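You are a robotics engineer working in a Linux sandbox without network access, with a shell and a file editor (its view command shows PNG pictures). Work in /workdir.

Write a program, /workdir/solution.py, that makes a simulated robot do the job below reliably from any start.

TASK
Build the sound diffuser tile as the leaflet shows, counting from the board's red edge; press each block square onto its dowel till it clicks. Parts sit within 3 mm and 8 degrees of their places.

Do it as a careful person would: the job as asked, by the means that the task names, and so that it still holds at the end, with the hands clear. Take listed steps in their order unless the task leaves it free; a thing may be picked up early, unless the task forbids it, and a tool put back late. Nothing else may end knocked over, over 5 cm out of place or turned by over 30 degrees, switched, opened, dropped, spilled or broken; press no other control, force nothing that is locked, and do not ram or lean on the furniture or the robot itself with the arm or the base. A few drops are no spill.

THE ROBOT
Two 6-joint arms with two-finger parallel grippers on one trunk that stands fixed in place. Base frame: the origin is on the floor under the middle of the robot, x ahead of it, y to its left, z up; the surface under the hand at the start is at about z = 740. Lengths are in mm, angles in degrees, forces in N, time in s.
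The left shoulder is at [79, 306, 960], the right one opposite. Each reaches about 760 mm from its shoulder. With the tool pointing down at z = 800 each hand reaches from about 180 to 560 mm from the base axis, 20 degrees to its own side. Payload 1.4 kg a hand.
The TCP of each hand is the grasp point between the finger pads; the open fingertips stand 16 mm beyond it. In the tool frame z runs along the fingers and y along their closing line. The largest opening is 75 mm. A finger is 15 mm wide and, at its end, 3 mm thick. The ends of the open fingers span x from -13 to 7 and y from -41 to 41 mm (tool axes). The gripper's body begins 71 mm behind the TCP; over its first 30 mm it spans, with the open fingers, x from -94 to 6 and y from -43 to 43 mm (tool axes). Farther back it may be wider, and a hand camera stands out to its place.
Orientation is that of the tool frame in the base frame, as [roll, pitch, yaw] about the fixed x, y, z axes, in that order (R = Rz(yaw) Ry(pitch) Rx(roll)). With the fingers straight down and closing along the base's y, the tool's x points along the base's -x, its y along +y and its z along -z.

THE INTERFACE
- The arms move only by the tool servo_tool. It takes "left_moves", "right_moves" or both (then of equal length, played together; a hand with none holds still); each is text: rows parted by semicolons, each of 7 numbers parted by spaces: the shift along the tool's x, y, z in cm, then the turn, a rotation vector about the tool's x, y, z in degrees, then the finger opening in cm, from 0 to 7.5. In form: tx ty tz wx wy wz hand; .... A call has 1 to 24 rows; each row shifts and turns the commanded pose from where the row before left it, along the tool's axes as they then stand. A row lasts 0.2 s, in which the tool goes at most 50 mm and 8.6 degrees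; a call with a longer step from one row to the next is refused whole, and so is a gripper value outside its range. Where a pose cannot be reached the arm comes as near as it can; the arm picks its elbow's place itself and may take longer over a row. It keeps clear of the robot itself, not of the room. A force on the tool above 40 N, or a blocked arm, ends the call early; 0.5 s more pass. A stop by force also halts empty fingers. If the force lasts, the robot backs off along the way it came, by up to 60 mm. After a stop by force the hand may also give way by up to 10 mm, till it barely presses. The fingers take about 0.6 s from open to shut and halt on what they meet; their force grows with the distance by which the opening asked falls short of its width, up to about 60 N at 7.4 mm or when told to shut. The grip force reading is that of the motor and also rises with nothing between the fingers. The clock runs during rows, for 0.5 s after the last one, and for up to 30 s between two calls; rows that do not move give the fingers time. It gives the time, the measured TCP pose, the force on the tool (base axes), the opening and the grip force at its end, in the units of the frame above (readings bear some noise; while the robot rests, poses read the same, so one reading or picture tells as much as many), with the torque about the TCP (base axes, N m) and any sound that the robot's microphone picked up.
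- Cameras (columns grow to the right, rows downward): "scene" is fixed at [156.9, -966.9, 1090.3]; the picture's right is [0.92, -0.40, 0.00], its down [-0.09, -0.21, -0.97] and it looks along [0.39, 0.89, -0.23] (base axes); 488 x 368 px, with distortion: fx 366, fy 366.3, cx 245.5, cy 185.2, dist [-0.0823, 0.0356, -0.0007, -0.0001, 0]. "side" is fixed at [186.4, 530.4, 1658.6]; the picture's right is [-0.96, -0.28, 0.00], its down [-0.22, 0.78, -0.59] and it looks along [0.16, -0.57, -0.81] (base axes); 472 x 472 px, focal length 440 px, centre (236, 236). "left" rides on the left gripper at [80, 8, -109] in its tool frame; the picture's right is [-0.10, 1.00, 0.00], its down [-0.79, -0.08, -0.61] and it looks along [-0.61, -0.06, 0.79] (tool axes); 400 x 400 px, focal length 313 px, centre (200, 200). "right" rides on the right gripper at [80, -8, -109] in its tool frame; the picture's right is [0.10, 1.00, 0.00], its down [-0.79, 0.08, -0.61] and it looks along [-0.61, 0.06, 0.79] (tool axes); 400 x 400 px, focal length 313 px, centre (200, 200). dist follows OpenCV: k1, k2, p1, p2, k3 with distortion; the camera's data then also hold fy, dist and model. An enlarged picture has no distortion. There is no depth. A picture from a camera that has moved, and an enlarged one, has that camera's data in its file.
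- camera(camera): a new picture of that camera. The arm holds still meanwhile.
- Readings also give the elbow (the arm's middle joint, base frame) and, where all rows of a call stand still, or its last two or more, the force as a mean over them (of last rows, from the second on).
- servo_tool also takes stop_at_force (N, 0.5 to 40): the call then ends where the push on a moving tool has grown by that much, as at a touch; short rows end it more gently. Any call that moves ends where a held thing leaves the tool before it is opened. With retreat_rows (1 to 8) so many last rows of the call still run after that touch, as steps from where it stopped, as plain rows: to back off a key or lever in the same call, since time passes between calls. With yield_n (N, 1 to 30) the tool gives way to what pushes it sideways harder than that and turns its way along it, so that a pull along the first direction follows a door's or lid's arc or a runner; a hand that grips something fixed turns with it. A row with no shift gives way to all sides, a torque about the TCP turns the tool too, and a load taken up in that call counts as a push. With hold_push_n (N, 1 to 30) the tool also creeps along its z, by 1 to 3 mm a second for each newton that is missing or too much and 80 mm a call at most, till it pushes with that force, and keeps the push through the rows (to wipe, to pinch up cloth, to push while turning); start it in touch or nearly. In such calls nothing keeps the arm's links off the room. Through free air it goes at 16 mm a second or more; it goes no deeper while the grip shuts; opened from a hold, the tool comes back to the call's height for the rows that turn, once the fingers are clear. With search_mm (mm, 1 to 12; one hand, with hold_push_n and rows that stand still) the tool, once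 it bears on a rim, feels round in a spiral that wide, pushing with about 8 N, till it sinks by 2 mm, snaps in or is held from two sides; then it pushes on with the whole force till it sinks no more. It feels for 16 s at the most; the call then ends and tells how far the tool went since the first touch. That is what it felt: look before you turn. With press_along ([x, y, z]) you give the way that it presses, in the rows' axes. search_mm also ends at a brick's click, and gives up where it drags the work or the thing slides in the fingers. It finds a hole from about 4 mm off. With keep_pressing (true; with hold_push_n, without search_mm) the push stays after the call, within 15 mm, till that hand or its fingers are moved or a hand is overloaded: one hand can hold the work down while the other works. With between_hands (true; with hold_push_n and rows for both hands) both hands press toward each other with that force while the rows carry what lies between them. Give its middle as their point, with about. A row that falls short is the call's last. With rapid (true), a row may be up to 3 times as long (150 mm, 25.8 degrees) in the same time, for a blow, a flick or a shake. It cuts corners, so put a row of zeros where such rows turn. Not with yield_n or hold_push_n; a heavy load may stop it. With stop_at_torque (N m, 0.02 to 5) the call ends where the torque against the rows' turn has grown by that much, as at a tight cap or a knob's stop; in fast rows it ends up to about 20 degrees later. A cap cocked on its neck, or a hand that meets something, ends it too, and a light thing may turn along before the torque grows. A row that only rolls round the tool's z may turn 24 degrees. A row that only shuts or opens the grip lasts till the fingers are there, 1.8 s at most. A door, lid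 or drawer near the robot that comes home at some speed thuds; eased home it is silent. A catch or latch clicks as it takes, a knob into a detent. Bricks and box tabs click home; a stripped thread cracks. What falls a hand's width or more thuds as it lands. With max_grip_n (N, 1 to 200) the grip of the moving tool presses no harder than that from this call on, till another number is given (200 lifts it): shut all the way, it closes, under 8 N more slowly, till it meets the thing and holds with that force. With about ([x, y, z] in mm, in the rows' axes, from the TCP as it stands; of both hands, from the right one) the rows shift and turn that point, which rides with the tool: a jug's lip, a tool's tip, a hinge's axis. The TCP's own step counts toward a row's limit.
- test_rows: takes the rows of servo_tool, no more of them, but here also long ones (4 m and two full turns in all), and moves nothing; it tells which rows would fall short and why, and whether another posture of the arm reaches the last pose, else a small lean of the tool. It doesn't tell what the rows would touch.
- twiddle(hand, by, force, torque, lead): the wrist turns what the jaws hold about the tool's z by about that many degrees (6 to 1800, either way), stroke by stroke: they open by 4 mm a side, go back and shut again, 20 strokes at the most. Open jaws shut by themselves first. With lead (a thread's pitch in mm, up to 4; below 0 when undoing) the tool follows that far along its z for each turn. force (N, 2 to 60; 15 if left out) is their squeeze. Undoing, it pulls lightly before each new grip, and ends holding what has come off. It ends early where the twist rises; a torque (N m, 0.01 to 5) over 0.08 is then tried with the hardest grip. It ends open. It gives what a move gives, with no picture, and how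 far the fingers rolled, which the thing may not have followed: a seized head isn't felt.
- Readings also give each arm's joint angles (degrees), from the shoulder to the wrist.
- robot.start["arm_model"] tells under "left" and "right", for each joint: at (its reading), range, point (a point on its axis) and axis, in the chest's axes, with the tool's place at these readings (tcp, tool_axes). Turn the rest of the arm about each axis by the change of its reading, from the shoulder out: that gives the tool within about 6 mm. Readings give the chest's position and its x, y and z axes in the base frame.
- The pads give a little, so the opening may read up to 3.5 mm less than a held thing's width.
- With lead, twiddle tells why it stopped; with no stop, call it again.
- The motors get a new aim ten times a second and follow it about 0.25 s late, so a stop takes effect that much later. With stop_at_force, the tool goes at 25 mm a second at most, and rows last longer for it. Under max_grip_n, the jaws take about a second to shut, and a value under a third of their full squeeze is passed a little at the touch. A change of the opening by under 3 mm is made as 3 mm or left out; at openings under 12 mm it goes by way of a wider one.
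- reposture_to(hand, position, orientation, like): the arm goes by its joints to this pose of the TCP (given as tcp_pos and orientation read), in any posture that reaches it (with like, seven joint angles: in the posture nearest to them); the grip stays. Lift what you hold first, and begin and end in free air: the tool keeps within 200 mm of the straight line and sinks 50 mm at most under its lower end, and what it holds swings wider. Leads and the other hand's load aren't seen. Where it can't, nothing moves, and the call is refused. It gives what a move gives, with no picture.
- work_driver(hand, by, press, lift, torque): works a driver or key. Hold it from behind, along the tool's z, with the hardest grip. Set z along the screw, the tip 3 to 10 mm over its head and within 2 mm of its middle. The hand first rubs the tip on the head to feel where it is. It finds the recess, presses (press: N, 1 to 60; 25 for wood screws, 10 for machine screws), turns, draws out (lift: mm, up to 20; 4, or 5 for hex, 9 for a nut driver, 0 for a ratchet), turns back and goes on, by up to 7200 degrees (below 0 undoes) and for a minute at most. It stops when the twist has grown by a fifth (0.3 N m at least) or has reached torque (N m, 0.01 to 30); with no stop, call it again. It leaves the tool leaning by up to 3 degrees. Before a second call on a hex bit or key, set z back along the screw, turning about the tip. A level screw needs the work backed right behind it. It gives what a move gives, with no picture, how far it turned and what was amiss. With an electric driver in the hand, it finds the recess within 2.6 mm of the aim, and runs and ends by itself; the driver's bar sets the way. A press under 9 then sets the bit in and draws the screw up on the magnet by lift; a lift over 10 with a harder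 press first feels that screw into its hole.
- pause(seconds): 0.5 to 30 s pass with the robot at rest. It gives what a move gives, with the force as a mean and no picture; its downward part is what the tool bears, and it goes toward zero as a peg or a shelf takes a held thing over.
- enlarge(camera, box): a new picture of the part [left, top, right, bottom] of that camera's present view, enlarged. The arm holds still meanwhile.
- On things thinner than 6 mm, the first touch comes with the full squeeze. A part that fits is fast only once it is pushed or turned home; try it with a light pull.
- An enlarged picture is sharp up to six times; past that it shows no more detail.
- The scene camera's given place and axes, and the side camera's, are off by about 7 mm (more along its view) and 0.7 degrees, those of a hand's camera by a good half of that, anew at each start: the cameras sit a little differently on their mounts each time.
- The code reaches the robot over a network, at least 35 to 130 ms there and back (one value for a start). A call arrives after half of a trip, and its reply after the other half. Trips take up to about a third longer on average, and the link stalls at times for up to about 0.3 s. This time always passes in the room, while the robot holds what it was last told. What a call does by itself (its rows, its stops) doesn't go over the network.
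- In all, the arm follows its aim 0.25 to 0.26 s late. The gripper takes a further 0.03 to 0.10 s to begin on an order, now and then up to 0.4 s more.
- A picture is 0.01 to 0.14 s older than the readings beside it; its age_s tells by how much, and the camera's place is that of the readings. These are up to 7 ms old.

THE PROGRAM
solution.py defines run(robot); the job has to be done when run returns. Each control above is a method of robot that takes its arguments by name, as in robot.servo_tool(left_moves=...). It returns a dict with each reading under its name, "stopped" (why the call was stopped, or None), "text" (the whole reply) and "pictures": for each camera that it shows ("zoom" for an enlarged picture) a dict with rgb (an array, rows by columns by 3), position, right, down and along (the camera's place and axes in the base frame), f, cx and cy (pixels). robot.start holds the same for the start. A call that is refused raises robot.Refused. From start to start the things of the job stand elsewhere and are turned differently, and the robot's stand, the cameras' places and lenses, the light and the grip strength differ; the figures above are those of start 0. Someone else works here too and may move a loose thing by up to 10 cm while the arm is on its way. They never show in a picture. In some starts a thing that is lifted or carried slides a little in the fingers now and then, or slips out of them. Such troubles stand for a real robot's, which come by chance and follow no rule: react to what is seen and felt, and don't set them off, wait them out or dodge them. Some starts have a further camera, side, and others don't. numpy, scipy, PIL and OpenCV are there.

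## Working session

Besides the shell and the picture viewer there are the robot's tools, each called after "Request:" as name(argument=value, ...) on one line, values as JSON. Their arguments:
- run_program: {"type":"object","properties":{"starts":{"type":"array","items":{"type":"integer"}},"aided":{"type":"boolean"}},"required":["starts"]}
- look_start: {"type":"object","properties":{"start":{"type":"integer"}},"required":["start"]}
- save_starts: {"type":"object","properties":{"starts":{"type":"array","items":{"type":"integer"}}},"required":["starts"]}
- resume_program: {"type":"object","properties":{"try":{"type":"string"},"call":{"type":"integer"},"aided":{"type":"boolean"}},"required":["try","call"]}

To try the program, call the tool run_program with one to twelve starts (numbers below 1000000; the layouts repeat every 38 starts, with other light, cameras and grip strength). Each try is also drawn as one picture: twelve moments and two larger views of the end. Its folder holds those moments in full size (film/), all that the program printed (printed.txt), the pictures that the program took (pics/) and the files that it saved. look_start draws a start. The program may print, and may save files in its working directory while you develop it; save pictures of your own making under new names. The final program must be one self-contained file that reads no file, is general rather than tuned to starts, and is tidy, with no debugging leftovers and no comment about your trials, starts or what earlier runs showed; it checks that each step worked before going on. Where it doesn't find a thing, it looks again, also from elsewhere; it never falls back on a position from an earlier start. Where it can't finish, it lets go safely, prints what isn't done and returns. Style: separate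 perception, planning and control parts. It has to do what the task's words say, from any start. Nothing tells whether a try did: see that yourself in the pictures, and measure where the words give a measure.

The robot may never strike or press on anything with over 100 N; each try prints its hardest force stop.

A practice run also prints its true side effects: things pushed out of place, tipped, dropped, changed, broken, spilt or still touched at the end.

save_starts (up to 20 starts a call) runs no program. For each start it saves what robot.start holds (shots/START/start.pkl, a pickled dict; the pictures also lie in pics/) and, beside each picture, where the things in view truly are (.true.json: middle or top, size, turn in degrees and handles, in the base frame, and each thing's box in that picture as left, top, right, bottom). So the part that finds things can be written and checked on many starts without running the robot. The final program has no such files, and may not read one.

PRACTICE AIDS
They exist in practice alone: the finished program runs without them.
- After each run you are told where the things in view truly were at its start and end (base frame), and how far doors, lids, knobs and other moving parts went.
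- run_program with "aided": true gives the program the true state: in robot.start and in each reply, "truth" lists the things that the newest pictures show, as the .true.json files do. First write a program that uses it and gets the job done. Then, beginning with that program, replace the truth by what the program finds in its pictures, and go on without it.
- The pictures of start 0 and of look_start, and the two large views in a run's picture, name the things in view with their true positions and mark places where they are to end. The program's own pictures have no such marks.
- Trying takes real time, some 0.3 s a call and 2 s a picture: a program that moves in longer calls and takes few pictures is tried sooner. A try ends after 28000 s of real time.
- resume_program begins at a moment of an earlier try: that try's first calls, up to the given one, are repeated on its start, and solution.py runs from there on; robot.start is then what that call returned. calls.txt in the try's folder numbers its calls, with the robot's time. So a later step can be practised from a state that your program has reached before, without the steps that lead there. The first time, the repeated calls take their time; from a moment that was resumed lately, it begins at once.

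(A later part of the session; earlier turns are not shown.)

```bash
cd /workdir && wc -l src/*.py && cat src/5_job.py
```

```text
   284 src/0_base.py
   641 src/1_view.py
   351 src/2_find.py
   494 src/3_planning.py
   170 src/4_control.py
   589 src/5_job.py
    90 src/9_dev.py
  2619 total
class Rig:
    """Takes either hand to postures and viewpoints; only one is over the table at a time."""

    def __init__(self, robot, scene):
        self.scene, self.planner = scene, Planner(scene)
        self.hands = {arm: Hand(robot, arm) for arm in scene.arms.values()}

    @staticmethod
    def rest_posture(arm):
        return arm.solve(make_pose((200, 490 * arm.sign, 1000), tool_rotation(0.7 * arm.sign, 0.0)))

    def move(self, arm, joints, opening=None):
        hand = self.hands[arm]
        way = self.planner.route(arm, hand.aim, joints, max(hand.opening, opening or 0))
        if way is None:
            raise Setback(f"no free way for the {arm.side} arm")
        hand.travel(way, opening)

    def park(self, arm):
        if np.max(abs(self.hands[arm].aim - self.rest_posture(arm))) > 0.05:
            self.move(arm, self.rest_posture(arm))

    def go(self, arm, joints, opening=None):
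        for other in self.hands:
            if other is not arm:
                self.park(other)
        self.move(arm, joints, opening)

    def rise(self, arm):
        hand = self.hands[arm]
        tool = arm.true_tool(hand.aim)
        hand.slide(raised(tool, self.planner.free_height(arm, tool, hand.opening)))

    def go_above(self, arm, tool, opening=None):
        height = self.planner.free_height(arm, tool, opening or self.hands[arm].opening)
        self.go(arm, arm.joints_for(raised(tool, height)), opening)

    def nearest_arm(self, point):
        return min(self.hands, key=lambda arm: np.hypot(*(point[:2] - arm.foot[:2, 3])))

    def look(self, arm, target, distance, turn, tilt):
        """A view of the target, or None. Turn and tilt are wishes, in degrees; the turn counts
        from the way that leads from the arm's foot to the target."""
        yaw = bearing(arm, target) + np.radians(turn)
        opening = None if self.scene.load(arm) else FULL_OPENING
        joints = self.planner.viewpoint(arm, target, distance, yaw, np.radians(tilt))
        if joints is None:
            return None
        self.go(arm, joints, opening)
        return self.hands[arm].picture()


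# ======================================================================================
# The job
# ======================================================================================

class Unfinished(Exception):
    """The job can't be taken any further."""


class Surveyor:
    """Looks round till the board, the leaflet and the blocks are known."""

    def __init__(self, rig):
        self.rig, self.scene = rig, rig.scene
        self.hints = []  # where blocks that have gone missing were last known to be
        self.ghosts = []  # places at which a closer look showed no block

    def survey(self):
        scene, views = self.scene, []
        scene.clear()
        for arm in self.rig.hands:
            views += self.calibrate(arm)
        views += self.locate_leaflet(views)
        for arm in reversed(self.rig.hands):
            views += self.sweep(arm, 0.0)
        for view in views:
            scene.observe(view)
        find_blocks(scene, views)
        first_reading, scene.plan = scene.plan, self.read_leaflet()
        log("plan", "".join(scene.plan.get(c, "-")[0] for c in CELLS), scene.leaflet.local[:3, 3], scene.plan == first_reading)  # DEV
        if scene.plan != first_reading:
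            for block in scene.blocks:
                scene.remove(block)
            find_blocks(scene, views)
        for view in views:
            scene.observe(view)
            dump("survey", self.scene, view)  # DEV

    def locate_board(self, arm):
        """A view in which the arm's camera is matched to the board."""
        scene = self.scene
        for x, y in ((430, -30), (380, 60), (380, -140), (500, 0), (450, -200), (450, 160)):
            middle = scene.board.local[:2, 3] + (x - 430, y + 30) if scene.board else (x, y)
            view = self.rig.look(arm, np.r_[middle, TABLE_Z], 440, 15 * arm.sign, 5)
            seen = find_board(view) if view else None
            if seen is None:
                continue
            fresh = scene.board is None
            if fresh:
                scene.board = Board(resting_pose(seen, BOARD_SIZE))
                scene.add(scene.board)
                scene.doubt_slide(scene.board, 80.0, 10.0)
            if match_board(scene, view):
                return view
            dump("noboard", self.scene, view)  # DEV
            if fresh:
                scene.remove(scene.board)
                scene.board = None
        raise Setback("the board wasn't found")

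    def calibrate(self, arm):
        """Learn the arm's errors from views of the board in differing postures."""
        views = [self.locate_board(arm)]
        for distance, turn, tilt in ((350, 40, 10), (280, 65, 0), (300, -15, 0), (300, 25, 25),
                                     (380, 0, 10), (330, 50, 15), (260, 20, 5)):
            view = self.rig.look(arm, self.scene.board.local[:3, 3], distance, turn * arm.sign, tilt)
            if view and match_board(self.scene, view):
                views.append(view)
            if len(views) == 5:
                return views
        raise Setback(f"the {arm.side} camera's pictures don't match the board")

    def locate_leaflet(self, views):
        """Find the dowels and the leaflet, with a first reading of the plan; returns the new views."""
        scene, looks = self.scene, []
        for aside in (-120, -40, -200, 60, 160):
            target = scene.board.local[:3, 3] + (170, aside, 40)
            arm = self.rig.nearest_arm(target)
            view = self.rig.look(arm, target, 330, -np.degrees(bearing(arm, target)), 30)
            if view is None:
                continue
            looks.append(view)
            for other in views + looks:
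                scene.observe(other)
            pose = find_leaflet(looks, scene.board)
            dowels = find_dowels(scene, views + looks)
            if pose is None or dowels is None:
                continue
            scene.leaflet, scene.board.dowels = Leaflet(pose), dowels
            scene.add(scene.leaflet)
            scene.doubt_slide(scene.leaflet, 10.0, 5.0)
            scene.doubt(scene.leaflet, spread(3.0, 0.3))
            for other in [view] + views + looks:
                scene.fit(other)
            scene.plan = read_plan(scene, looks, 0.5)
            if scene.plan:
                return looks
            scene.remove(scene.leaflet)
            scene.leaflet = None
        raise Setback("the leaflet wasn't found")

    def read_leaflet(self):
        """The plan as read from close by, past the blocks that stand in front of it."""
        middle, views = self.scene.leaflet.plan_points([(0, 0)])[0], []
        arm = self.rig.nearest_arm(middle)
        for tilt, yaw in itertools.product((5, 30), (0, 35, -35, 70, -70)):
            view = self.rig.look(arm, middle, 290, yaw - np.degrees(bearing(arm, middle)), tilt)
            if view:
                self.scene.observe(view)
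                dump("leaflet", self.scene, view)  # DEV
                views.append(view)
                plan = read_plan(self.scene, views, 0.55 + 0.3 / len(views))
                if plan:
                    return plan
        raise Setback("the leaflet couldn't be read")

    def sweep(self, arm, turn):
        """Views that cover the arm's side of the table round the board."""
        views = []
        for ahead, aside in ((200, 280), (100, 170), (30, 310), (-60, 200), (-140, 290), (-150, 60)):
            target = self.scene.board.local[:3, 3] + (ahead, aside * arm.sign, 20)
            view = self.rig.look(arm, target, 370, turn, 0)
            if view:
                self.scene.observe(view, fingers=True)
                views.append(view)
        return views

    def study(self, arm, target, distance, turn=0.0, tilt=5.0):
        """Look at the target and update the scene; returns the sightings."""
        view = self.rig.look(arm, target, distance, turn, tilt)
        return self.take_in(view) if view else {}

    def take_in(self, view):
        """Update the scene from a view; returns the sightings. If little in it matches, the arm
        may not have come to rest yet, so a later picture takes its place."""
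        scene, load, before = self.scene, self.scene.load(view.arm), self.scene.snapshot()
        dump("before", self.scene, view)  # DEV
        sightings = scene.observe(view)
        if pooled(sighting for body, sighting in sightings.items() if body is not load).doubtful:
            scene.restore(before)
            self.rig.hands[view.arm].rest(2.5)
            view = self.rig.hands[view.arm].picture()
            log("NOTE retake", REC.k, REC.n)  # DEV
            dump("before", self.scene, view)  # DEV
            sightings = scene.observe(view)
        slid = find_load(scene, view) if load and sightings.get(load, UNSEEN).quality < 0.88 else None
        if slid is not None:
            scene.restore(before)
            scene.assign(load, view.arm, slid)
            scene.doubt(load, spread(1.5, 2.0))
            sightings = scene.observe(view)
        dump("after", self.scene, view, sightings)  # DEV
        for block in scene.loose:
            if block.tumbled and sightings.get(block, UNSEEN).good and find_hole(scene, [view], block):
                raise Setback(f"the {block} has its hole at the other end")
        return sightings

    def confirm(self, block):
        """Make sure, by views of its own, that a loose block is where it is thought to be."""
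        place = block.local[:3, 3]
        for turn in (0, 50, -50):
            sighting = self.study(self.rig.nearest_arm(place), place, 280, turn).get(block, UNSEEN)
            if sighting.good:
                return
            if sighting.bad:
                break
        self.ghosts.append(place)
        self.forget(block, place)
        raise Setback(f"the {block} isn't where it was")

    def forget(self, block, place):
        self.hints.append(np.r_[place[:2], TABLE_Z + 20])
        self.scene.remove(block)

    def find_missing(self):
        """Look for the blocks whose places are unknown: round the hints, then everywhere."""
        scene, views = self.scene, []
        for (turn, tilt), hint in itertools.product(((0, 0), (50, 10), (-50, 10), (0, -25)), self.hints):
            view = self.rig.look(self.rig.nearest_arm(hint), hint, 400, turn, tilt)
            if view:
                scene.observe(view)
                views.append(view)
                dump("hint", self.scene, view)  # DEV
        for turn in (None, 30, -30):
            for arm in self.rig.hands if turn else ():
                views += self.sweep(arm, turn)
            find_blocks(scene, views, () if self.hints else self.ghosts, bool(self.hints))
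            if scene.complete:
                self.hints = []
                return


class Mounting:
    """Brings a held block down between its neighbours, onto its dowel and home."""
    HOVER, CLICK_TRAVEL = 7.0, 1.0

    def __init__(self, surveyor, transfer):
        self.surveyor, self.scene = surveyor, surveyor.scene
        self.block, self.cell = transfer.block, transfer.cell
        self.hand = surveyor.rig.hands[transfer.put.arm]
        self.seat = inverse(self.scene.board.local) @ transfer.target
        self.earlier_clicks, self.trim = self.hand.clicks, np.zeros(3)

    @property
    def clicked(self):
        return self.hand.clicks > self.earlier_clicks

    def tool(self, shift=(0.0, 0.0, 0.0)):
        """The tool's pose with the block so far from its seat, in the board's axes."""
        return self.scene.board.local @ shifted(self.seat, shift) @ inverse(self.block.local)

    @property
    def foot(self):
        return transform(self.block.local, (0, 0, -self.block.size[2] / 2))

    @property
    def offset(self):
        """Of the block's foot from its seat."""
        return transform(self.hand.tool, self.foot) - transform(self.tool(), self.foot)

    @property
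    def height(self):
        return self.offset[2]

    def carry_out(self):
        """Ends with the block clicked home and let go, or else with a setback and the block held.

        A block that leans jams on its dowel, so each further press begins with a new grip."""
        try:
            self.lower()
        except Setback:
            if not self.clicked:
                raise
        for force, cant in zip(np.repeat(PRESS_FORCES, (2, 3)), (0.0, 0.0, 1.2, -1.2, 0.0)):
            self.press(force)
            self.let_go()
            if self.clicked:
                return
            self.regrip(cant)
        raise Setback(f"the {self.block} didn't click")

    def lower(self):
        self.sight()
        for gate in entry_gates(self.scene, self.cell):
            if not any(self.pass_edges(gate) for _ in range(4)):
                raise Setback(f"the {self.block} didn't pass its neighbours")
        if not any(self.thread(aside) for aside in ((0, 0), (0, 0), (2, 0), (-1, 2), (-1, -2))):
            raise Setback(f"the {self.block} didn't go onto its dowel")

    def sight(self):
        """Measure anew how the block sits in the fingers and where the board is."""
        held = self.block.local
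        self.scene.doubt(self.block, spread(1.0, 1.5))
        self.scene.doubt_slide(self.scene.board, 1.0, 0.4)
        sightings = self.surveyor.take_in(self.hand.picture())
        tile = tile_sighting(self.scene.board, sightings)
        log("   sight", transform(self.hand.tool, self.foot) - transform(self.tool(), self.foot), "tile %d %.2f" % (tile.marks, tile.edges))  # DEV
        if sightings.get(self.block, UNSEEN).bad or displacement(self.block, held, self.block.local) > 8:
            raise Setback(f"the {self.block} has slid in the fingers")
        if tile.marks >= 30 and tile.edges < 0.5:
            raise Setback("the board isn't where it was")

    def aim(self, gate, height):
        return shifted(raised(self.tool(gate), height), self.trim)

    def hover(self, gate):
        self.hand.slide(self.aim(gate, self.HOVER), 10.0, 0.7)
        reckoned = self.offset
        self.sight()
        if np.linalg.norm(self.offset - reckoned) > 2:
            self.hand.slide(self.aim(gate, self.HOVER), 10.0, 0.7)
        self.trim = self.hand.settle(raised(self.tool(gate), self.HOVER), self.foot, 1.4, self.trim)

    def pass_edges(self, gate):
        self.hover(gate)
        self.hand.slide(self.aim(gate, -8.0), 2.5, 0.7)
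        log("   gate", gate, transform(self.hand.tool, self.foot) - transform(self.tool(gate), self.foot))  # DEV
        return self.height < gate[2] - 3

    def thread(self, aside):
        """Let the hole feel its way onto the dowel under a light, growing push."""
        gate = np.r_[aside, DOWEL_HEIGHT - 1]
        self.hover(gate)
        self.hand.slide(self.aim(gate, 0.0), 2.0, 0.6)
        for forces in (np.linspace(1, 4, 13), np.linspace(4, 10, 13)):
            self.hand.push(self.aim(gate, 0.0), forces, 0.8)
            log("   thread", forces[-1], transform(self.hand.tool, self.foot) - transform(self.tool(), self.foot))  # DEV
            if self.clicked or self.height < DOWEL_HEIGHT / 2:
                return True
        return False

    def press(self, force):
        self.hand.push(self.tool(), force * np.minimum(np.linspace(0.4, 2.0, 9), 1), 0.5)
        log("   pressed", force, self.clicked, self.hand.reply[self.hand.side + "_contact_force"], np.degrees(to_step(self.hand.tool @ inverse(self.tool()))[3:]))  # DEV

    def let_go(self):
        rest = raised(self.hand.tool, -self.height)
        self.hand.ease(rest, 2.5)
        self.hand.open(OPENING, self.hand.arm.joints_for(rest))

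    def regrip(self, cant):
        """Grip the block, which has righted itself on its dowel, canted by so many degrees."""
        scene, hand, (yaw, tilt) = self.scene, self.hand, heading(self.tool())
        level = transform(self.tool(), GRIP_POINT)[2]
        scene.assign(self.block, scene.board, raised(self.seat, self.CLICK_TRAVEL))
        scene.doubt_slide(self.block, 0.3, 1.5)
        try:
            self.surveyor.take_in(hand.picture())
            middle = np.r_[self.block.pose()[:2, 3], level]
            hand.settle(grip_pose(middle, yaw, np.degrees(tilt), cant), GRIP_POINT, 1.5)
        finally:
            hand.shut()
            scene.assign(self.block, hand.arm, inverse(hand.tool) @ self.block.pose())


class Builder:
    """Carries the blocks to the board in the leaflet's order."""
    MOST_SETBACKS, MOST_STEPS = 40, 160
    HOVER = 42.0  # over the grip, for the last look at a block

    def __init__(self, rig):
        self.rig, self.scene, self.planner = rig, rig.scene, rig.planner
        self.surveyor = Surveyor(rig)
        self.sequencer = self.transfer = None
        self.taken_at = None  # the tool's pose where it gripped the block that it holds
        self.failures = 0  # of the present transfer

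    def open_cells(self):
        filled = {block.cell for block in self.scene.blocks}
        return [cell for cell in self.scene.plan or CELLS if cell not in filled]

    def build(self):
        setbacks, upset = 0, True
        for _ in range(self.MOST_STEPS):
            try:
                if upset:
                    self.recover()
                    upset = False
                if not self.open_cells():
                    self.check_tile()
                    return
                self.take_step()
            except Setback as setback:
                print(f"Trying again: {setback}.")
                log("SETBACK", clock(), REC.n, setback)  # DEV
                setbacks, upset = setbacks + 1, True
                setbacks += 2  # DEV
                if setbacks > self.MOST_SETBACKS:
                    break
        raise Unfinished("too many steps went wrong")

    def take_step(self):
        """Survey the table, deliver the block that is held, or else pick up the next one."""
        held = [block for block in self.scene.blocks if block not in self.scene.resting]
        if self.sequencer is None:
            self.surveyor.survey()
            self.sequencer = Sequencer(self.scene, self.planner)
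        elif held:
            self.deliver(held[0])
        else:
            self.transfer = None
            if not self.scene.complete:
                self.surveyor.find_missing()
            self.transfer, self.failures = self.choose_transfer(), 0
            self.pick(self.transfer.block, self.transfer.take)

    def choose_transfer(self):
        cells = self.open_cells()
        kind = min((self.scene.plan[cell] for cell in cells), key=BLOCK_HEIGHTS.get)
        transfer = self.sequencer.next_transfer(
            kind, [cell for cell in cells if self.scene.plan[cell] == kind])
        if transfer is None:
            dump("stuck", self.scene, self.rig.hands[self.scene.arms["left"]].picture())  # DEV
            for block in self.scene.loose:
                self.surveyor.confirm(block)
            raise Unfinished(f"no {kind} block can be brought to the board")
        log("TRANSFER", clock(), REC.n, transfer.block, transfer.block.local[:2, 3], transfer.take.arm.side, np.degrees(heading(transfer.take.tool)), transfer.cell or transfer.target[:2, 3], np.degrees(heading(transfer.put.tool)))  # DEV
        return transfer

    def inspect(self, grip, target, distance):
        """Look at the target with the tool headed much as for the grip."""
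        yaw, tilt = np.degrees(heading(grip.tool))
        return self.surveyor.study(grip.arm, target, distance,
                                   yaw - np.degrees(bearing(grip.arm, target)), np.clip(tilt, 0, 30))

    def pick(self, block, grip):
        arm, hand = grip.arm, self.rig.hands[grip.arm]
        hold = inverse(block.local) @ grip.tool
        sightings = self.inspect(grip, block.local[:3, 3], 240)
        for other in self.scene.loose:
            sighting = sightings.get(other, UNSEEN)
            if sighting.bad or (other is block and not sighting.good):
                self.surveyor.confirm(other)
        grip = self.planner.widened(block, self.followed(block, hold, grip))
        self.rig.go_above(arm, grip.tool, grip.opening)
        hand.slide(raised(grip.tool, self.HOVER), 25.0, 0.5)
        trim = hand.settle(raised(grip.tool, self.HOVER), GRIP_POINT, 6.0)
        if self.surveyor.take_in(hand.picture()).get(block, UNSEEN).doubtful:
            self.rig.rise(arm)
            self.surveyor.confirm(block)
            raise Setback(f"the {block} isn't seen clearly under the fingers")
        grip = self.followed(block, hold, grip)
        trim = hand.settle(raised(grip.tool, self.HOVER), GRIP_POINT, 2.5, trim)
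        hand.slide(shifted(grip.tool, trim), 9.0, 0.7)
        hand.settle(grip.tool, GRIP_POINT, 2.0, trim)
        hand.shut()
        if not hand.holding:
            self.surveyor.forget(block, block.local[:3, 3])
            raise Setback(f"the fingers missed the {block}")
        self.taken_at = grip.tool
        self.scene.assign(block, arm, squared_in_fingers(inverse(hand.tool) @ block.local))
        self.scene.doubt(block, spread(1.0, 1.5))
        self.rig.rise(arm)

    def followed(self, block, hold, grip):
        """The grip, brought to this hold of the block as last seen, provided there is room."""
        tool = block.local @ hold
        gaps = self.planner.room((block, "unknown")).gaps(placed_shape(tool, hand_shape(grip.opening)))
        if gaps.min() < LEAST_GAP - 2 or not grip.arm.reaches(tool):
            raise Setback(f"the {block} needs another grip")
        return grip._replace(tool=tool)

    def deliver(self, block):
        """Bring the held block to its place, unless that keeps failing or the block has slid too
        far in the fingers: then it is laid aside, for a new start."""
        if self.transfer and self.failures < 4:
            self.check_destination(self.transfer)
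            self.transfer = self.sequencer.delivery(block, self.transfer)
        else:
            self.transfer = None
        if self.transfer is None:
            self.lay_aside(block)
        elif self.transfer.cell:
            self.mount(self.transfer)
        else:
            self.set_down(block, self.transfer.put.tool)

    def lay_aside(self, block):
        """Set the held block on a free spot, or else back where it was taken from. How it stands
        there is left to a new search."""
        put = self.sequencer.parking(block) if self.failures < 7 else None
        log("NOTE aside", block, put and put.tool[:3, 3])  # DEV
        sunk = max(0.0, TABLE_Z - foot_of(self.taken_at @ block.local, block.size))
        self.set_down(block, put.tool if put else raised(self.taken_at, sunk))
        self.surveyor.forget(block, block.local[:3, 3])

    def check_destination(self, transfer):
        """Look at the held block and at where it is to go."""
        block, board = transfer.block, self.scene.board
        for distance in (250, 320, 380):
            target = board.seat(transfer.cell, block.kind) if transfer.cell else transfer.target
            self.scene.doubt(block, spread(1.0, 1.5))
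            sightings = self.inspect(transfer.put, np.r_[target[:2, 3], TABLE_Z + 20], distance)
            tile = tile_sighting(board, sightings)
            log("   destination tile %d %.2f" % (tile.marks, tile.edges))  # DEV
            if transfer.cell and tile.edges < 0.6:
                self.scene.doubt_slide(board, 60.0, 15.0)
                self.surveyor.locate_board(block.carrier)
            elif sightings.get(block, UNSEEN).good:
                return
        if transfer.cell:
            raise Setback(f"the held {block} and its place aren't seen clearly")

    def mount(self, transfer):
        block, arm = transfer.block, transfer.put.arm
        self.rig.go_above(arm, transfer.put.tool)
        mounting = Mounting(self.surveyor, transfer)
        mounting.carry_out()
        log("   HOME")  # DEV
        self.scene.assign(block, self.scene.board, mounting.seat)
        self.scene.doubt_slide(block, 0.3, 1.0)
        self.scene.doubt_slide(self.scene.board, 1.5, 0.5)
        block.cell = transfer.cell
        self.sequencer.failed.clear()
        self.rig.rise(arm)

    def set_down(self, block, tool):
        arm, hand = block.carrier, self.rig.hands[block.carrier]
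        self.rig.go_above(arm, tool)
        hand.slide(raised(tool, 6.0), 10.0, 0.5)
        hand.settle(raised(tool, 6.0), GRIP_POINT, 3.0)
        hand.slide(raised(tool, -2.0), 3.0, 0.5)
        hand.open(min(FULL_OPENING, hand.width + 17), hand.aim)
        self.scene.assign(block, None, resting_pose(hand.tool @ block.local, block.size))
        self.scene.doubt_slide(block, 1.5, 3.0)
        block.detours += 1
        self.rig.rise(arm)

    def check_tile(self):
        """Look at the finished tile: every block has to show at its seat."""
        middle = self.scene.board.local[:3, 3] + (0, 0, 50)
        unseen = set(self.scene.blocks)
        for turn, arm in itertools.product((0, 40), self.rig.hands):
            sightings = self.surveyor.study(arm, middle, 330, turn * arm.sign, -10.0)
            log("final", arm.side, "%.2f" % tile_sighting(self.scene.board, sightings).edges, [(b.cell, s) for b, s in sightings.items() if s.bad and isinstance(b, Block)])  # DEV
            unseen = {block for block in unseen if sightings.get(block, UNSEEN).bad}
            if not unseen and tile_sighting(self.scene.board, sightings).edges > 0.6:
                return
        raise Unfinished("every block clicked, but the pictures of the tile don't match the leaflet")

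    def recover(self):
        """Bring both hands into free air, and the scene into line with what they hold."""
        self.failures += 1
        if self.transfer:
            self.sequencer.failed.append(self.transfer)
        for arm, hand in self.rig.hands.items():
            block = self.scene.load(arm)
            if block and not hand.holding:
                self.surveyor.forget(block, hand.tool[:3, 3])
            if hand.width < OPENING - 4 and not self.scene.load(arm):
                hand.open(OPENING, hand.joints)
            self.rig.rise(arm)

    def withdraw(self):
        """Put down what is still held and take both hands out of the way."""
        for _ in range(3):
            try:
                self.recover()
                for block in filter(None, map(self.scene.load, self.rig.hands)):
                    self.lay_aside(block)
                for arm in self.rig.hands:
                    self.rig.park(arm)
                return
            except Setback as setback:
                print(f"While withdrawing: {setback}.")


def run(robot):
    robot = Recorder(robot)  # DEV
    builder = Builder(Rig(robot, Scene(robot.start)))
    try:
        builder.build()
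        print("The tile is built: every block clicked onto its dowel.")
    except Unfinished as reason:
        cells = ", ".join(f"row {row + 1} column {column + 1}" for row, column in builder.open_cells())
        print(f"Not finished: {reason}. Without a block, counting from the red edge: {cells or 'none'}.")
    finally:
        builder.withdraw()
```

```bash
cd /workdir && cat src/3_planning.py
```

```text
# ======================================================================================
# Planning
# ======================================================================================

OPENING, WIDE_OPENING = 53.0, 65.0
GRIP_POINT = np.array([-1.0, 0.0, 7.0])  # the middle of the pads' contact, in the tool frame
GRIP_DEPTHS = (8.0, 12.0, 18.0, 26.0)  # of that point under a block's top
TILTS = (-40, -30, -20, -10, 0, 8, 15, 22, 28, 34, 40, 45, 50, 54, 58, 61)  # degrees
FLIP_TILTS = {-40: 50, 50: -40, 54: -36}  # degrees, before and after a quarter turn
BEST_TILT = 15  # degrees: the wrist then stands right over the block
LEAST_GAP, ROOMY_GAP, TRAVEL_GAP = 4.0, 14.0, 20.0
PLATFORM_GUARD = 8.5
LEAST_RESERVE = 2.6  # degrees
PRESS_FORCES = (21.0, 27.0)
QUARTERS = np.radians([0, 90, 180, 270])
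DOWN = np.array([0.0, 0.0, -1.0])
DETOUR_COST, CLEARING_COST = 4.0, 9.0
# Angles of the four middle joints that hold the hand high over the table.
HIGH_POSTURES = np.radians([(-12, -10, -8, 0), (12, -27, -8, 0), (12, -20, -55, 0)])
WALL_GAP = 96.0  # behind the middle of the leaflet

Grip = namedtuple("Grip", "arm tool opening cost blockers")
Site = namedtuple("Site", "room rise pressed")
Transfer = namedtuple("Transfer", "block take put target cell")


@functools.lru_cache
def hand_shape(opening):
    """The hand as spheres (x, y, z, radius) in the tool frame; most are mere points."""
    points = []
    for level, z in enumerate(np.linspace(FINGER_SECTIONS[0, 0], FINGER_SECTIONS[-1, 0], 40)):
        rear, inner, outer = (np.interp(-z, -FINGER_SECTIONS[:, 0], column)
                              for column in FINGER_SECTIONS.T[1:])
        count = 1 if level % 3 else int((FINGER_FRONT - rear) / 9) + 2  # the slanted edge is densest
        points += itertools.product(np.linspace(rear - 1.5, FINGER_FRONT, count),
                                    np.outer((-1, 1), opening / 2 + np.r_[inner, outer]).flat, [z])
    points += [(x, y, z) for x, y, z in itertools.product(np.linspace(-94, 6, 11),
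                                                          np.linspace(-43, 43, 9), (-71, -86, -101))
               if z == -71 or abs(x + 44) > 49 or abs(y) > 42]
    motor = [(-44, 0, z, 34) for z in (-120, -145, -170)]
    camera = [(x, 0, -117, 14) for x in range(0, 70, 15)] + [(86, 0, -122, 20)]
    return np.r_[np.c_[points, np.zeros(len(points))], motor, camera]


def block_shape(block):
    """Points on the surface of a held block, as spheres in the tool frame."""
    ticks = [np.linspace(-side / 2, side / 2, int(side / 12) + 2) for side in block.size]
    points = np.array(list(itertools.product(*ticks)))
    points = points[np.any(abs(points) > block.size / 2 - 0.1, axis=1)]
    return np.c_[transform(block.local, points), np.zeros(len(points))]


def placed_shape(tool, shape):
    return np.c_[transform(tool, shape[:, :3]), shape[:, 3]]


def grip_pose(point, yaw, tilt, cant):
    rotation = rot_z(yaw) @ rot_x(np.radians(cant)) @ tool_rotation(0.0, np.radians(tilt))
    return make_pose(point - rotation @ GRIP_POINT, rotation)


def pinches(block, pose, skew):
    """Where fingers that close on a level line, skew to the faces, can pinch a block at this pose:
    the point, the tool's yaw, the point's depth under the surface and the opening needed."""
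    inner, up = np.array([0, 0, min(block.size[2] / 2 - 10, 15)]), pose[2, :3]
    middle, standing = transform(pose, inner), abs(up[2]) > 0.9
    top = middle[2] + np.min((block.size / 2 - inner * np.sign(up)) / (abs(up) + 1e-9))
    lines = pose[:3, :2].T if standing else [np.cross(pose[:3, 2], DOWN)]
    for line, turn, depth in itertools.product(lines, (skew, skew + np.pi), GRIP_DEPTHS):
        yaw = np.arctan2(-line[0], line[1]) + turn
        wider = BLOCK_WIDTH * max(0.0, abs(rot_z(yaw)[:, 1] @ pose[:3, :2]).sum() - 1)
        if top - depth > foot_of(pose, block.size) + 17 and (standing or depth > 1.3 * wider):
            yield np.r_[middle[:2], top - depth], yaw, depth, OPENING + round(wider)


def heading(tool):
    """The yaw and tilt of a tool whose closing line is level."""
    yaw = np.arctan2(-tool[0, 1], tool[1, 1])
    return yaw, np.arctan2(tool[:2, 2] @ (np.cos(yaw), np.sin(yaw)), -tool[2, 2])


def bearing(arm, point):
    return np.arctan2(point[1] - arm.foot[1, 3], point[0] - arm.foot[0, 3])


def pushing_aim(arm, tool, force):
    """The aim at which the tool, stopped at this pose, pushes down with that force."""
    joints = arm.joints_for(raised(tool, -FLEX * force))
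    return joints + arm.lead(joints, transform(tool, GRIP_POINT), force * DOWN)


def squared_in_fingers(local):
    """Where closing fingers bring a block, in the tool frame."""
    return shifted(aligned(local, (0, 1, 0)), (0, -local[1, 3], 0))


def entry_gates(scene, cell):
    """Where a block on its way down to the cell passes its neighbours' top edges, as shifts from
    its seat in the board's axes. It keeps as far from each edge as taller neighbours let it."""
    beside = [(cell_point(block.cell)[:2] - cell_point(cell)[:2], block.size[2])
              for block in scene.blocks if block.cell and max(abs(np.subtract(block.cell, cell))) == 1]
    shifts = np.array(list(itertools.product(np.arange(-2.5, 2.6, 0.25), repeat=2)))
    gates = []
    for level in sorted({height for _, height in beside}, reverse=True):
        risk = 0.01 * np.sum(shifts ** 2, axis=1)
        for place, height in beside:
            gap = np.max(abs(shifts - place), axis=1) - BLOCK_WIDTH
            risk += np.exp(-gap / 1.5) if height == level else (height > level) * (gap < 0.7)
        gates.append(np.r_[shifts[np.argmin(risk)], level])
    return gates


class Room:
    """Obstacles, as boxes (pose, size) under names."""
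    FAR = 40.0

    def __init__(self, boxes):
        self.names = list(boxes)
        self.poses = np.array([pose for pose, _ in boxes.values()])
        self.halves = np.array([size for _, size in boxes.values()]) / 2
        self.extents = np.einsum("mij,mj->mi", abs(self.poses[:, :3, :3]), self.halves)

    def gaps(self, spheres):
        """The distance from the spheres to each box, up to FAR; below zero where they overlap."""
        low = np.min(spheres[:, :3] - spheres[:, 3:], axis=0) - self.FAR
        high = np.max(spheres[:, :3] + spheres[:, 3:], axis=0) + self.FAR
        middles = self.poses[:, :3, 3]
        near = np.all((middles + self.extents > low) & (middles - self.extents < high), axis=1)
        local = (spheres[:, :3] - middles[near, None]) @ self.poses[near, :3, :3]
        beyond = abs(local) - self.halves[near, None]
        distances = np.linalg.norm(np.maximum(beyond, 0), axis=2) + np.minimum(beyond.max(axis=2), 0)
        gaps = np.full(len(self.names), self.FAR)
        gaps[near] = np.min(distances - spheres[:, 3], axis=1, initial=self.FAR)
        return gaps


def platform_gap(arm, joints, opening):
    """How far the hand is, by its readings, from where the robot keeps it off its platform."""
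    hand = placed_shape(arm.links(joints)[-1], hand_shape(opening))
    return Room({"platform": PLATFORM}).gaps(hand)[0] - PLATFORM_GUARD


class Planner:
    """Finds free ways and viewpoints for the arms in the scene as it is known."""

    def __init__(self, scene):
        self.scene = scene

    def room(self, without=()):
        scene = self.scene
        boxes = {"table": (make_pose((500, 0, TABLE_Z - 50)), (2000, 2000, 100)),
                 "unknown": (make_pose((500, 0, TABLE_Z)), (2000, 2000, 2 * BLOCK_HEIGHTS["grey"])),
                 "platform": PLATFORM}
        for arm in scene.arms.values():
            boxes[arm] = (arm.foot, (110, 110, 220))
        if scene.board:
            field = 3 * PITCH + 2 * DOWEL_RADIUS
            boxes["dowels"] = (scene.board.local, (field, field, BOARD_SIZE[2] + 2 * DOWEL_HEIGHT))
        if scene.leaflet:
            boxes["stand"] = (scene.leaflet.local @ make_pose((0, 0, -60)), (300, 297, 120))
            boxes["wall"] = (make_pose(scene.leaflet.local[:3, 3] + (WALL_GAP + 100, 0, 0)),
                             (200, 2000, 2000))
        elif scene.board:
            boxes["stand"] = (make_pose(scene.board.local[:3, 3] + (170, 0, 0), rot_y(LEAFLET_LEAN)),
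                              (100, 600, 2 * LEAFLET_SIZE[1]))
        for body in scene.bodies:
            if not isinstance(body.carrier, ArmModel):
                boxes[body] = (body.pose(), body.size)
        return Room({name: box for name, box in boxes.items() if name not in without})

    def shape(self, arm, opening):
        load = self.scene.load(arm)
        return np.r_[hand_shape(BLOCK_WIDTH), block_shape(load)] if load else hand_shape(opening)

    def free_height(self, arm, tool, opening):
        """How far to rise from this pose to be clear for travel. Only to clear known things does
        the arm go to the end of its reach."""
        shape, height = self.shape(arm, opening), 0.0
        for room, reserve in ((self.room(without=("unknown",)), 1.0), (self.room(), 4.0)):
            while (height < 180 and arm.reaches(raised(tool, height + 8), reserve)
                   and room.gaps(placed_shape(raised(tool, height), shape)).min() < TRAVEL_GAP + 4):
                height += 8
        return height

    def widened(self, block, grip):
        """The grip with the fingers opened wider, as far as leaves as much room outside as inside."""
        room, joints = self.room((block, "unknown")), grip.arm.joints_for(grip.tool)

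        def gaps(opening):
            return np.r_[room.gaps(placed_shape(grip.tool, hand_shape(opening))),
                         platform_gap(grip.arm, joints, opening)]

        for opening in np.arange(WIDE_OPENING, grip.opening, -4):
            if np.all(gaps(opening) > np.minimum(gaps(grip.opening) - 0.5, (opening - BLOCK_WIDTH) / 2)):
                return grip._replace(opening=opening)
        return grip

    def route(self, arm, start, goal, opening):
        """Postures that lead from start to goal over the obstacles, or None."""
        room, shape = self.room(), self.shape(arm, opening)

        def gaps(joints):
            return np.r_[room.gaps(placed_shape(arm.true_tool(joints), shape)),
                         platform_gap(arm, joints, opening or BLOCK_WIDTH)]

        def free(a, b, needed):
            count = int(np.degrees(abs(b - a) @ (1, 1, 1, 0.6, 0.4, 0.3)) / 2) + 2
            return all(np.all(gaps(joints) >= needed) for joints in np.linspace(a, b, count))

        def lifted(joints, needed):
            """The posture itself, and those reached from it on the ways to high postures."""
            postures = [joints + share * np.r_[swing, high - joints[1:5], 0] for share, swing, high in
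                        itertools.product((0.1, 0.2, 0.45, 0.7, 1), (0, 0.4, -0.4), HIGH_POSTURES)]
            return [joints] + [posture for posture in postures if free(joints, posture, needed)]

        for gap in (TRAVEL_GAP, 2 * LEAST_GAP, 1.0):
            needed = np.minimum(np.minimum(gaps(start), gaps(goal)) - 2, gap)
            if free(start, goal, needed):
                return [goal]
            ways = [(start, first, second, goal) for first, second in
                    itertools.product(lifted(start, needed), lifted(goal, needed))]
            for way in sorted(ways, key=lambda way: np.linalg.norm(np.diff(way, axis=0), axis=1).sum()):
                if free(way[1], way[2], needed):
                    return [b for a, b in zip(way, way[1:]) if b is not a]
        return None

    def viewpoint(self, arm, target, distance, yaw, tilt):
        """A free posture from which the camera sees the target, as near as may be to the
        wished distance and heading, or None."""
        room, shape = self.room(), self.shape(arm, FULL_OPENING)
        sight = rot_y(np.radians(-21))[:, 2]  # the middle of the view ahead of the fingers
        changes = itertools.product((0, 25, -25, 50, -50, 80, -80, 120, 170),
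                                    (0, 20, -20, 45, -45, 80, -80),
                                    (0, -8, 8, -16, 16, -25, 25, -35, 35, 45))
        for farther, turn, lean in sorted(changes, key=lambda c: np.abs(c) @ (0.3, 0.6, 1)):
            rotation = tool_rotation(yaw + np.radians(turn), tilt + np.radians(lean))
            tool = make_pose(target - rotation @ (arm.mount[:3, 3] + (distance + farther) * sight),
                             rotation)
            if (distance + farther > 170 and arm.reaches(tool, 4.0)
                    and room.gaps(placed_shape(tool, shape)).min() > TRAVEL_GAP
                    and platform_gap(arm, arm.joints_for(tool), FULL_OPENING) > LEAST_GAP):
                return arm.joints_for(tool)
        return None


class Sequencer:
    """Chooses which block goes where next, by which arm and with which grip."""

    def __init__(self, scene, planner):
        self.scene, self.planner = scene, planner
        self.failed = []  # the transfers that went wrong since a block last clicked home
        corners = transform(scene.board.local, box_corners(BOARD_SIZE) * 0.8)
        known = np.r_[corners, [block.local[:3, 3] for block in scene.blocks]]
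        self.table = cv2.convexHull(known[:, :2].astype(np.float32))

    def setbacks(self, thing):
        """How many of the failed transfers were of this block, or to this cell."""
        return sum(thing in (transfer.block, transfer.cell) for transfer in self.failed)

    def distrust(self, arm, tool):
        """A cost that grows with the likeness of a grip to those that failed."""
        grips = [transfer.take or transfer.put for transfer in self.failed]
        return sum(2 * np.exp(-np.sum((to_step(inverse(grip.tool) @ tool) / spread(30, 20)) ** 2))
                   for grip in grips if grip.arm is arm)

    def site(self, block, pose, pressed):
        foot = foot_of(pose, block.size)
        rise = 22 + max([DOWEL_HEIGHT] + [
            top_of(other.pose(), other.size) - foot for other in self.scene.resting
            if other is not block and np.linalg.norm((other.pose() - pose)[:2, 3]) < 72])
        return Site(self.planner.room((block, "unknown", pressed and "dowels")), rise, pressed)

    def judge(self, arm, tool, opening, site, grace=0.0):
        """The grip at this tool pose, with the loose blocks in its way, or None. The limits
        on gaps and on the joints' reserve are eased by grace."""
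        room, rise, pressed = site
        reserve = arm.reserve(tool)
        if reserve < LEAST_RESERVE - grace or not arm.reaches(raised(tool, rise), LEAST_RESERVE - grace):
            return None
        gaps = room.gaps(placed_shape(tool, hand_shape(opening)))
        blockers = [name for name, gap in zip(room.names, gaps) if gap < LEAST_GAP - grace]
        if not all(name in self.scene.loose for name in blockers):
            return None
        if any(platform_gap(arm, pushing_aim(arm, tool, force), opening) < LEAST_GAP - grace
               for force in ((0, 10, *PRESS_FORCES) if pressed else (0,))):
            return None
        tight = np.maximum(ROOMY_GAP - gaps[gaps >= LEAST_GAP - grace], 0) / (ROOMY_GAP - LEAST_GAP)
        cost = np.sum(tight ** 2 + tight ** 8) + ramp(reserve, 12.0, 0.0) + CLEARING_COST * len(blockers)
        cost += ((np.degrees(heading(tool)[1]) - BEST_TILT) / 35) ** 2 + self.distrust(arm, tool)
        if pressed:
            lead = arm.lead(arm.joints_for(tool), tool[:3, 3], PRESS_FORCES[0] * DOWN)
            cost += (np.degrees(np.linalg.norm(lead[3:])) / 9) ** 4
        return Grip(arm, tool, opening, cost, blockers)

    def all_grips(self, block, pose, pressed=False, tilts=TILTS, skew=0, cant=0, short=0):
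        """The grips of the block at this pose, each with its key (arm, tilt, depth). They are
        skew to its faces and canted sideways by so many degrees, and so far short of its middle."""
        site = self.site(block, pose, pressed)
        for arm, tilt, (point, yaw, depth, opening) in itertools.product(
                self.scene.arms.values(), tilts, pinches(block, pose, np.radians(skew))):
            tool = grip_pose(point - short * rot_z(yaw)[:, 0], yaw, tilt, cant)
            grip = self.judge(arm, tool, opening, site)
            if grip:
                shallow = min(GRIP_DEPTHS[-1], block.size[2] - 18) - depth
                extra = shallow / 25 + (skew / 12) ** 2 + (cant / 6) ** 2 + (short / 6) ** 2
                yield (arm, tilt, depth), grip._replace(cost=grip.cost + extra)

    @staticmethod
    def best_by_key(grips):
        return dict(sorted(grips, key=lambda entry: -entry[1].cost))

    def grips(self, block, pose, pressed=False):
        return self.best_by_key(self.all_grips(block, pose, pressed))

    def rough_grips(self, block):
        """Grips that will do to fetch a block from the end of the arm's reach."""
        ways = itertools.product((0, 10, -10, 20, -20, 30, -30), (0, 7, -7, 13, -13), (0, 6, 11))
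        return self.best_by_key(entry for way in ways for entry in
                                self.all_grips(block, block.local, False, TILTS[-4:], *way))

    @staticmethod
    def pair(takes, puts):
        """The cost and the two ends of the best grip that serves at both."""
        return min(((takes[key].cost + puts[key].cost, takes[key], puts[key])
                    for key in takes if key in puts), key=lambda option: option[0],
                   default=(np.inf, None, None))

    @staticmethod
    def cheapest(grips):
        return min(grips.values(), key=lambda grip: grip.cost, default=Grip(None, None, 0, 1e3, []))

    def spots(self, block, reserved, lying=False):
        """Free places on the table, roomiest first, out of the reserved grips' way."""
        radius = np.hypot(BLOCK_WIDTH, max(BLOCK_WIDTH, lying * block.size[2])) / 2
        room = self.planner.room(without=(block, "unknown", "table"))
        hands = [placed_shape(grip.tool, hand_shape(grip.opening)) for grip in reserved]
        others = [other.pose()[:2, 3] for other in self.scene.resting if other is not block]
        left, near, width, depth = cv2.boundingRect(self.table)
        found = []
        for x, y in itertools.product(range(left, left + width, 10), range(near, near + depth, 10)):
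            if cv2.pointPolygonTest(self.table, (x, y), False) < 0:
                continue
            column = Room({block: (make_pose((x, y, TABLE_Z)), 2 * np.r_[radius, radius, block.size[2]])})
            axis = np.array([(x, y, TABLE_Z + z, radius) for z in np.linspace(0, block.size[2], 4)])
            gap = room.gaps(axis).min()
            if gap > 10 and all(column.gaps(hand)[0] > ROOMY_GAP for hand in hands):
                space = min([130] + [np.hypot(*(other - (x, y))) for other in others])
                found.append(((130 - space) / 30 + (Room.FAR - gap) / 30, np.array([x, y], float)))
        chosen = []
        for crowding, spot in sorted(found, key=lambda entry: entry[0]):
            if len(chosen) < 24 and all(np.hypot(*(spot - other)) > 45 for _, other in chosen):
                chosen.append((crowding, spot))
        return chosen

    def detour(self, block, takes, seats, reserved):
        """A transfer to a place on the table from which the block can go on, or None."""
        best = (np.inf, None)
        for (crowding, spot), yaw in itertools.product(self.spots(block, reserved), (0, 30, 60)):
            if crowding + self.cheapest(takes).cost >= best[0] - 1:
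                break
            target = make_pose(np.r_[spot, TABLE_Z + block.size[2] / 2], rot_z(np.radians(yaw)))
            there = {key: grip for key, grip in self.grips(block, target).items() if not grip.blockers}
            cost, take, put = self.pair(takes, there)
            onward = self.pair(there, seats)[0] - self.cheapest(seats).cost if seats else 0.0
            if cost + crowding + min(onward, 3 * DETOUR_COST) < best[0]:
                best = (cost + crowding + min(onward, 3 * DETOUR_COST),
                        Transfer(block, take, put, target, None))
        return best[1]

    def set_downs(self, block, arm, local, tilt):
        """The free grips of this tilt, best first, that set a block held so down on the table."""
        lying, puts = abs((tool_rotation(0.0, tilt) @ local[:3, :3])[2, 2]) < 0.7, []
        for (crowding, spot), yaw in itertools.product(self.spots(block, (), lying), range(0, 360, 20)):
            rotation = tool_rotation(np.radians(yaw), tilt) @ local[:3, :3]
            target = resting_pose(make_pose(np.r_[spot, TABLE_Z], rotation), block.size)
            tool = target @ inverse(local)
            put = arm.reaches(tool, LEAST_RESERVE) and self.judge(
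                arm, tool, OPENING, self.site(block, target, False), 2.5)
            if put and not put.blockers:
                puts.append(put._replace(cost=put.cost + crowding))
        return sorted(puts, key=lambda put: put.cost)

    def flips(self, block, pose):
        """Grips, best first, each with the tilt that then turns the block toward upright."""
        found = []
        for (_, tilt, _), grip in self.all_grips(block, pose, tilts=FLIP_TILTS):
            after = np.radians(FLIP_TILTS[tilt])
            turned = tool_rotation(0.0, after) @ (inverse(grip.tool) @ pose)[:3, :3]
            if turned[2, 2] > pose[2, 2] + 0.4:
                found.append((grip, after))
        return sorted(found, key=lambda flip: flip[0].cost)

    def righting(self, block):
        """A transfer that brings a fallen block a step nearer to standing on the table: it is
        turned by a quarter, or else laid where that can be done. None if there is no way."""
        def promising(pose):
            return pose[2, 2] > 0.9 or any(not grip.blockers for grip, _ in self.flips(block, pose))

        plain = sorted((self.grips(block, block.local) or self.rough_grips(block)).values(),
                       key=lambda grip: grip.cost)
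        options = self.flips(block, block.local)[:6] + [(grip, heading(grip.tool)[1]) for grip in plain[:6]]
        for take, tilt in sorted(options, key=lambda option: len(option[0].blockers)):
            local = squared_in_fingers(inverse(take.tool) @ block.local)
            put = next((put for put in self.set_downs(block, take.arm, local, tilt)
                        if promising(put.tool @ local)), None)
            transfer = put and self.unblocked(Transfer(block, take, put, put.tool @ local, None))
            if transfer:
                return transfer
        return None

    def unblocked(self, transfer, reserved=(), tried=()):
        """The transfer itself, or one that first takes a block out of its way, or None."""
        if transfer is None:
            return None
        blockers = transfer.take.blockers + transfer.put.blockers
        if not blockers:
            return transfer
        reserved, tried = (*reserved, transfer.take, transfer.put), (*tried, transfer.block)
        for block in sorted(blockers, key=lambda block: -block.size[2]):
            takes = {key: grip for key, grip in self.grips(block, block.local).items()
                     if block.upright and not set(grip.blockers) & set(tried)}
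            clearing = self.unblocked(self.detour(block, takes, None, reserved), reserved, tried)
            if clearing:
                return clearing
        return None

    def next_transfer(self, kind, cells):
        """The next move toward filling these cells with blocks of this kind, or None."""
        for block in self.scene.loose:
            transfer = not block.upright and self.righting(block)
            if transfer:
                return transfer
        blocks = [block for block in self.scene.loose if block.kind == kind and block.upright]
        if not blocks:
            return None
        takes = {block: self.grips(block, block.local) for block in blocks}
        seats = {cell: self.grips(Block(kind, make_pose()), self.scene.board.seat(cell, kind), True)
                 for cell in cells}
        direct, costs = {}, {}
        for block, cell in itertools.product(blocks, cells):
            direct[block, cell] = self.pair(takes[block], seats[cell])
            round_about = (self.cheapest(takes[block]).cost + self.cheapest(seats[cell]).cost
                           + DETOUR_COST * (1 + block.detours ** 2 / 2))
            costs[block, cell] = min(direct[block, cell][0], round_about)
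        for cell in sorted(cells, key=lambda cell: (self.setbacks(cell) // 2, -self.farness(cell))):
            def total(block):
                later = [other for other in cells if other != cell]
                rest = min(sum(min(costs[pair], 20) for pair in zip(order, later)) for order in
                           itertools.permutations(other for other in blocks if other is not block))
                return costs[block, cell] + 0.6 * rest + 2 * self.setbacks(block)

            for block in sorted(blocks, key=total) if seats[cell] else ():
                cost, take, put = direct[block, cell]
                transfer = None
                if cost > costs[block, cell]:
                    transfer = self.unblocked(
                        self.detour(block, takes[block] or self.rough_grips(block), seats[cell],
                                    [self.cheapest(seats[cell])]))
                if take and not transfer:
                    transfer = self.unblocked(
                        Transfer(block, take, put, self.scene.board.seat(cell, kind), cell))
                if transfer:
                    return transfer
        return None

    def delivery(self, block, planned):
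        """The planned transfer as it goes with the block's present seat in the fingers, or None."""
        if planned.cell:
            seat = self.scene.board.seat(planned.cell, block.kind)
            targets = [seat @ make_pose(rotation=rot_z(turn)) for turn in QUARTERS]
        else:
            targets = [resting_pose(planned.put.tool @ block.local, block.size)]
        site = self.site(block, targets[0], bool(planned.cell))
        puts = [self.judge(block.carrier, target @ inverse(block.local), OPENING, site, 2.5)
                for target in targets]
        put = min((put for put in puts if put and not put.blockers), key=lambda put: put.cost, default=None)
        return put and Transfer(block, None, put, put.tool @ block.local, planned.cell)

    def parking(self, block):
        """The grip that sets the held block on a free spot, upright if may be, or None."""
        for turn in QUARTERS[[0, 1, 3, 2]]:
            top = rot_y(turn) @ block.local[:3, 2]
            tilt = np.arctan2(-top[0], -top[2])
            puts = self.set_downs(block, block.carrier, block.local, tilt) if top[2] < -0.3 else []
            if puts:
                return puts[0]
        return None

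    def farness(self, cell):
        """Far cells are filled first: the hand has to lean over the near ones to reach them."""
        point = transform(self.scene.board.local, cell_point(cell))
        return min(np.hypot(*(point - arm.foot[:3, 3])[:2]) for arm in self.scene.arms.values())
```

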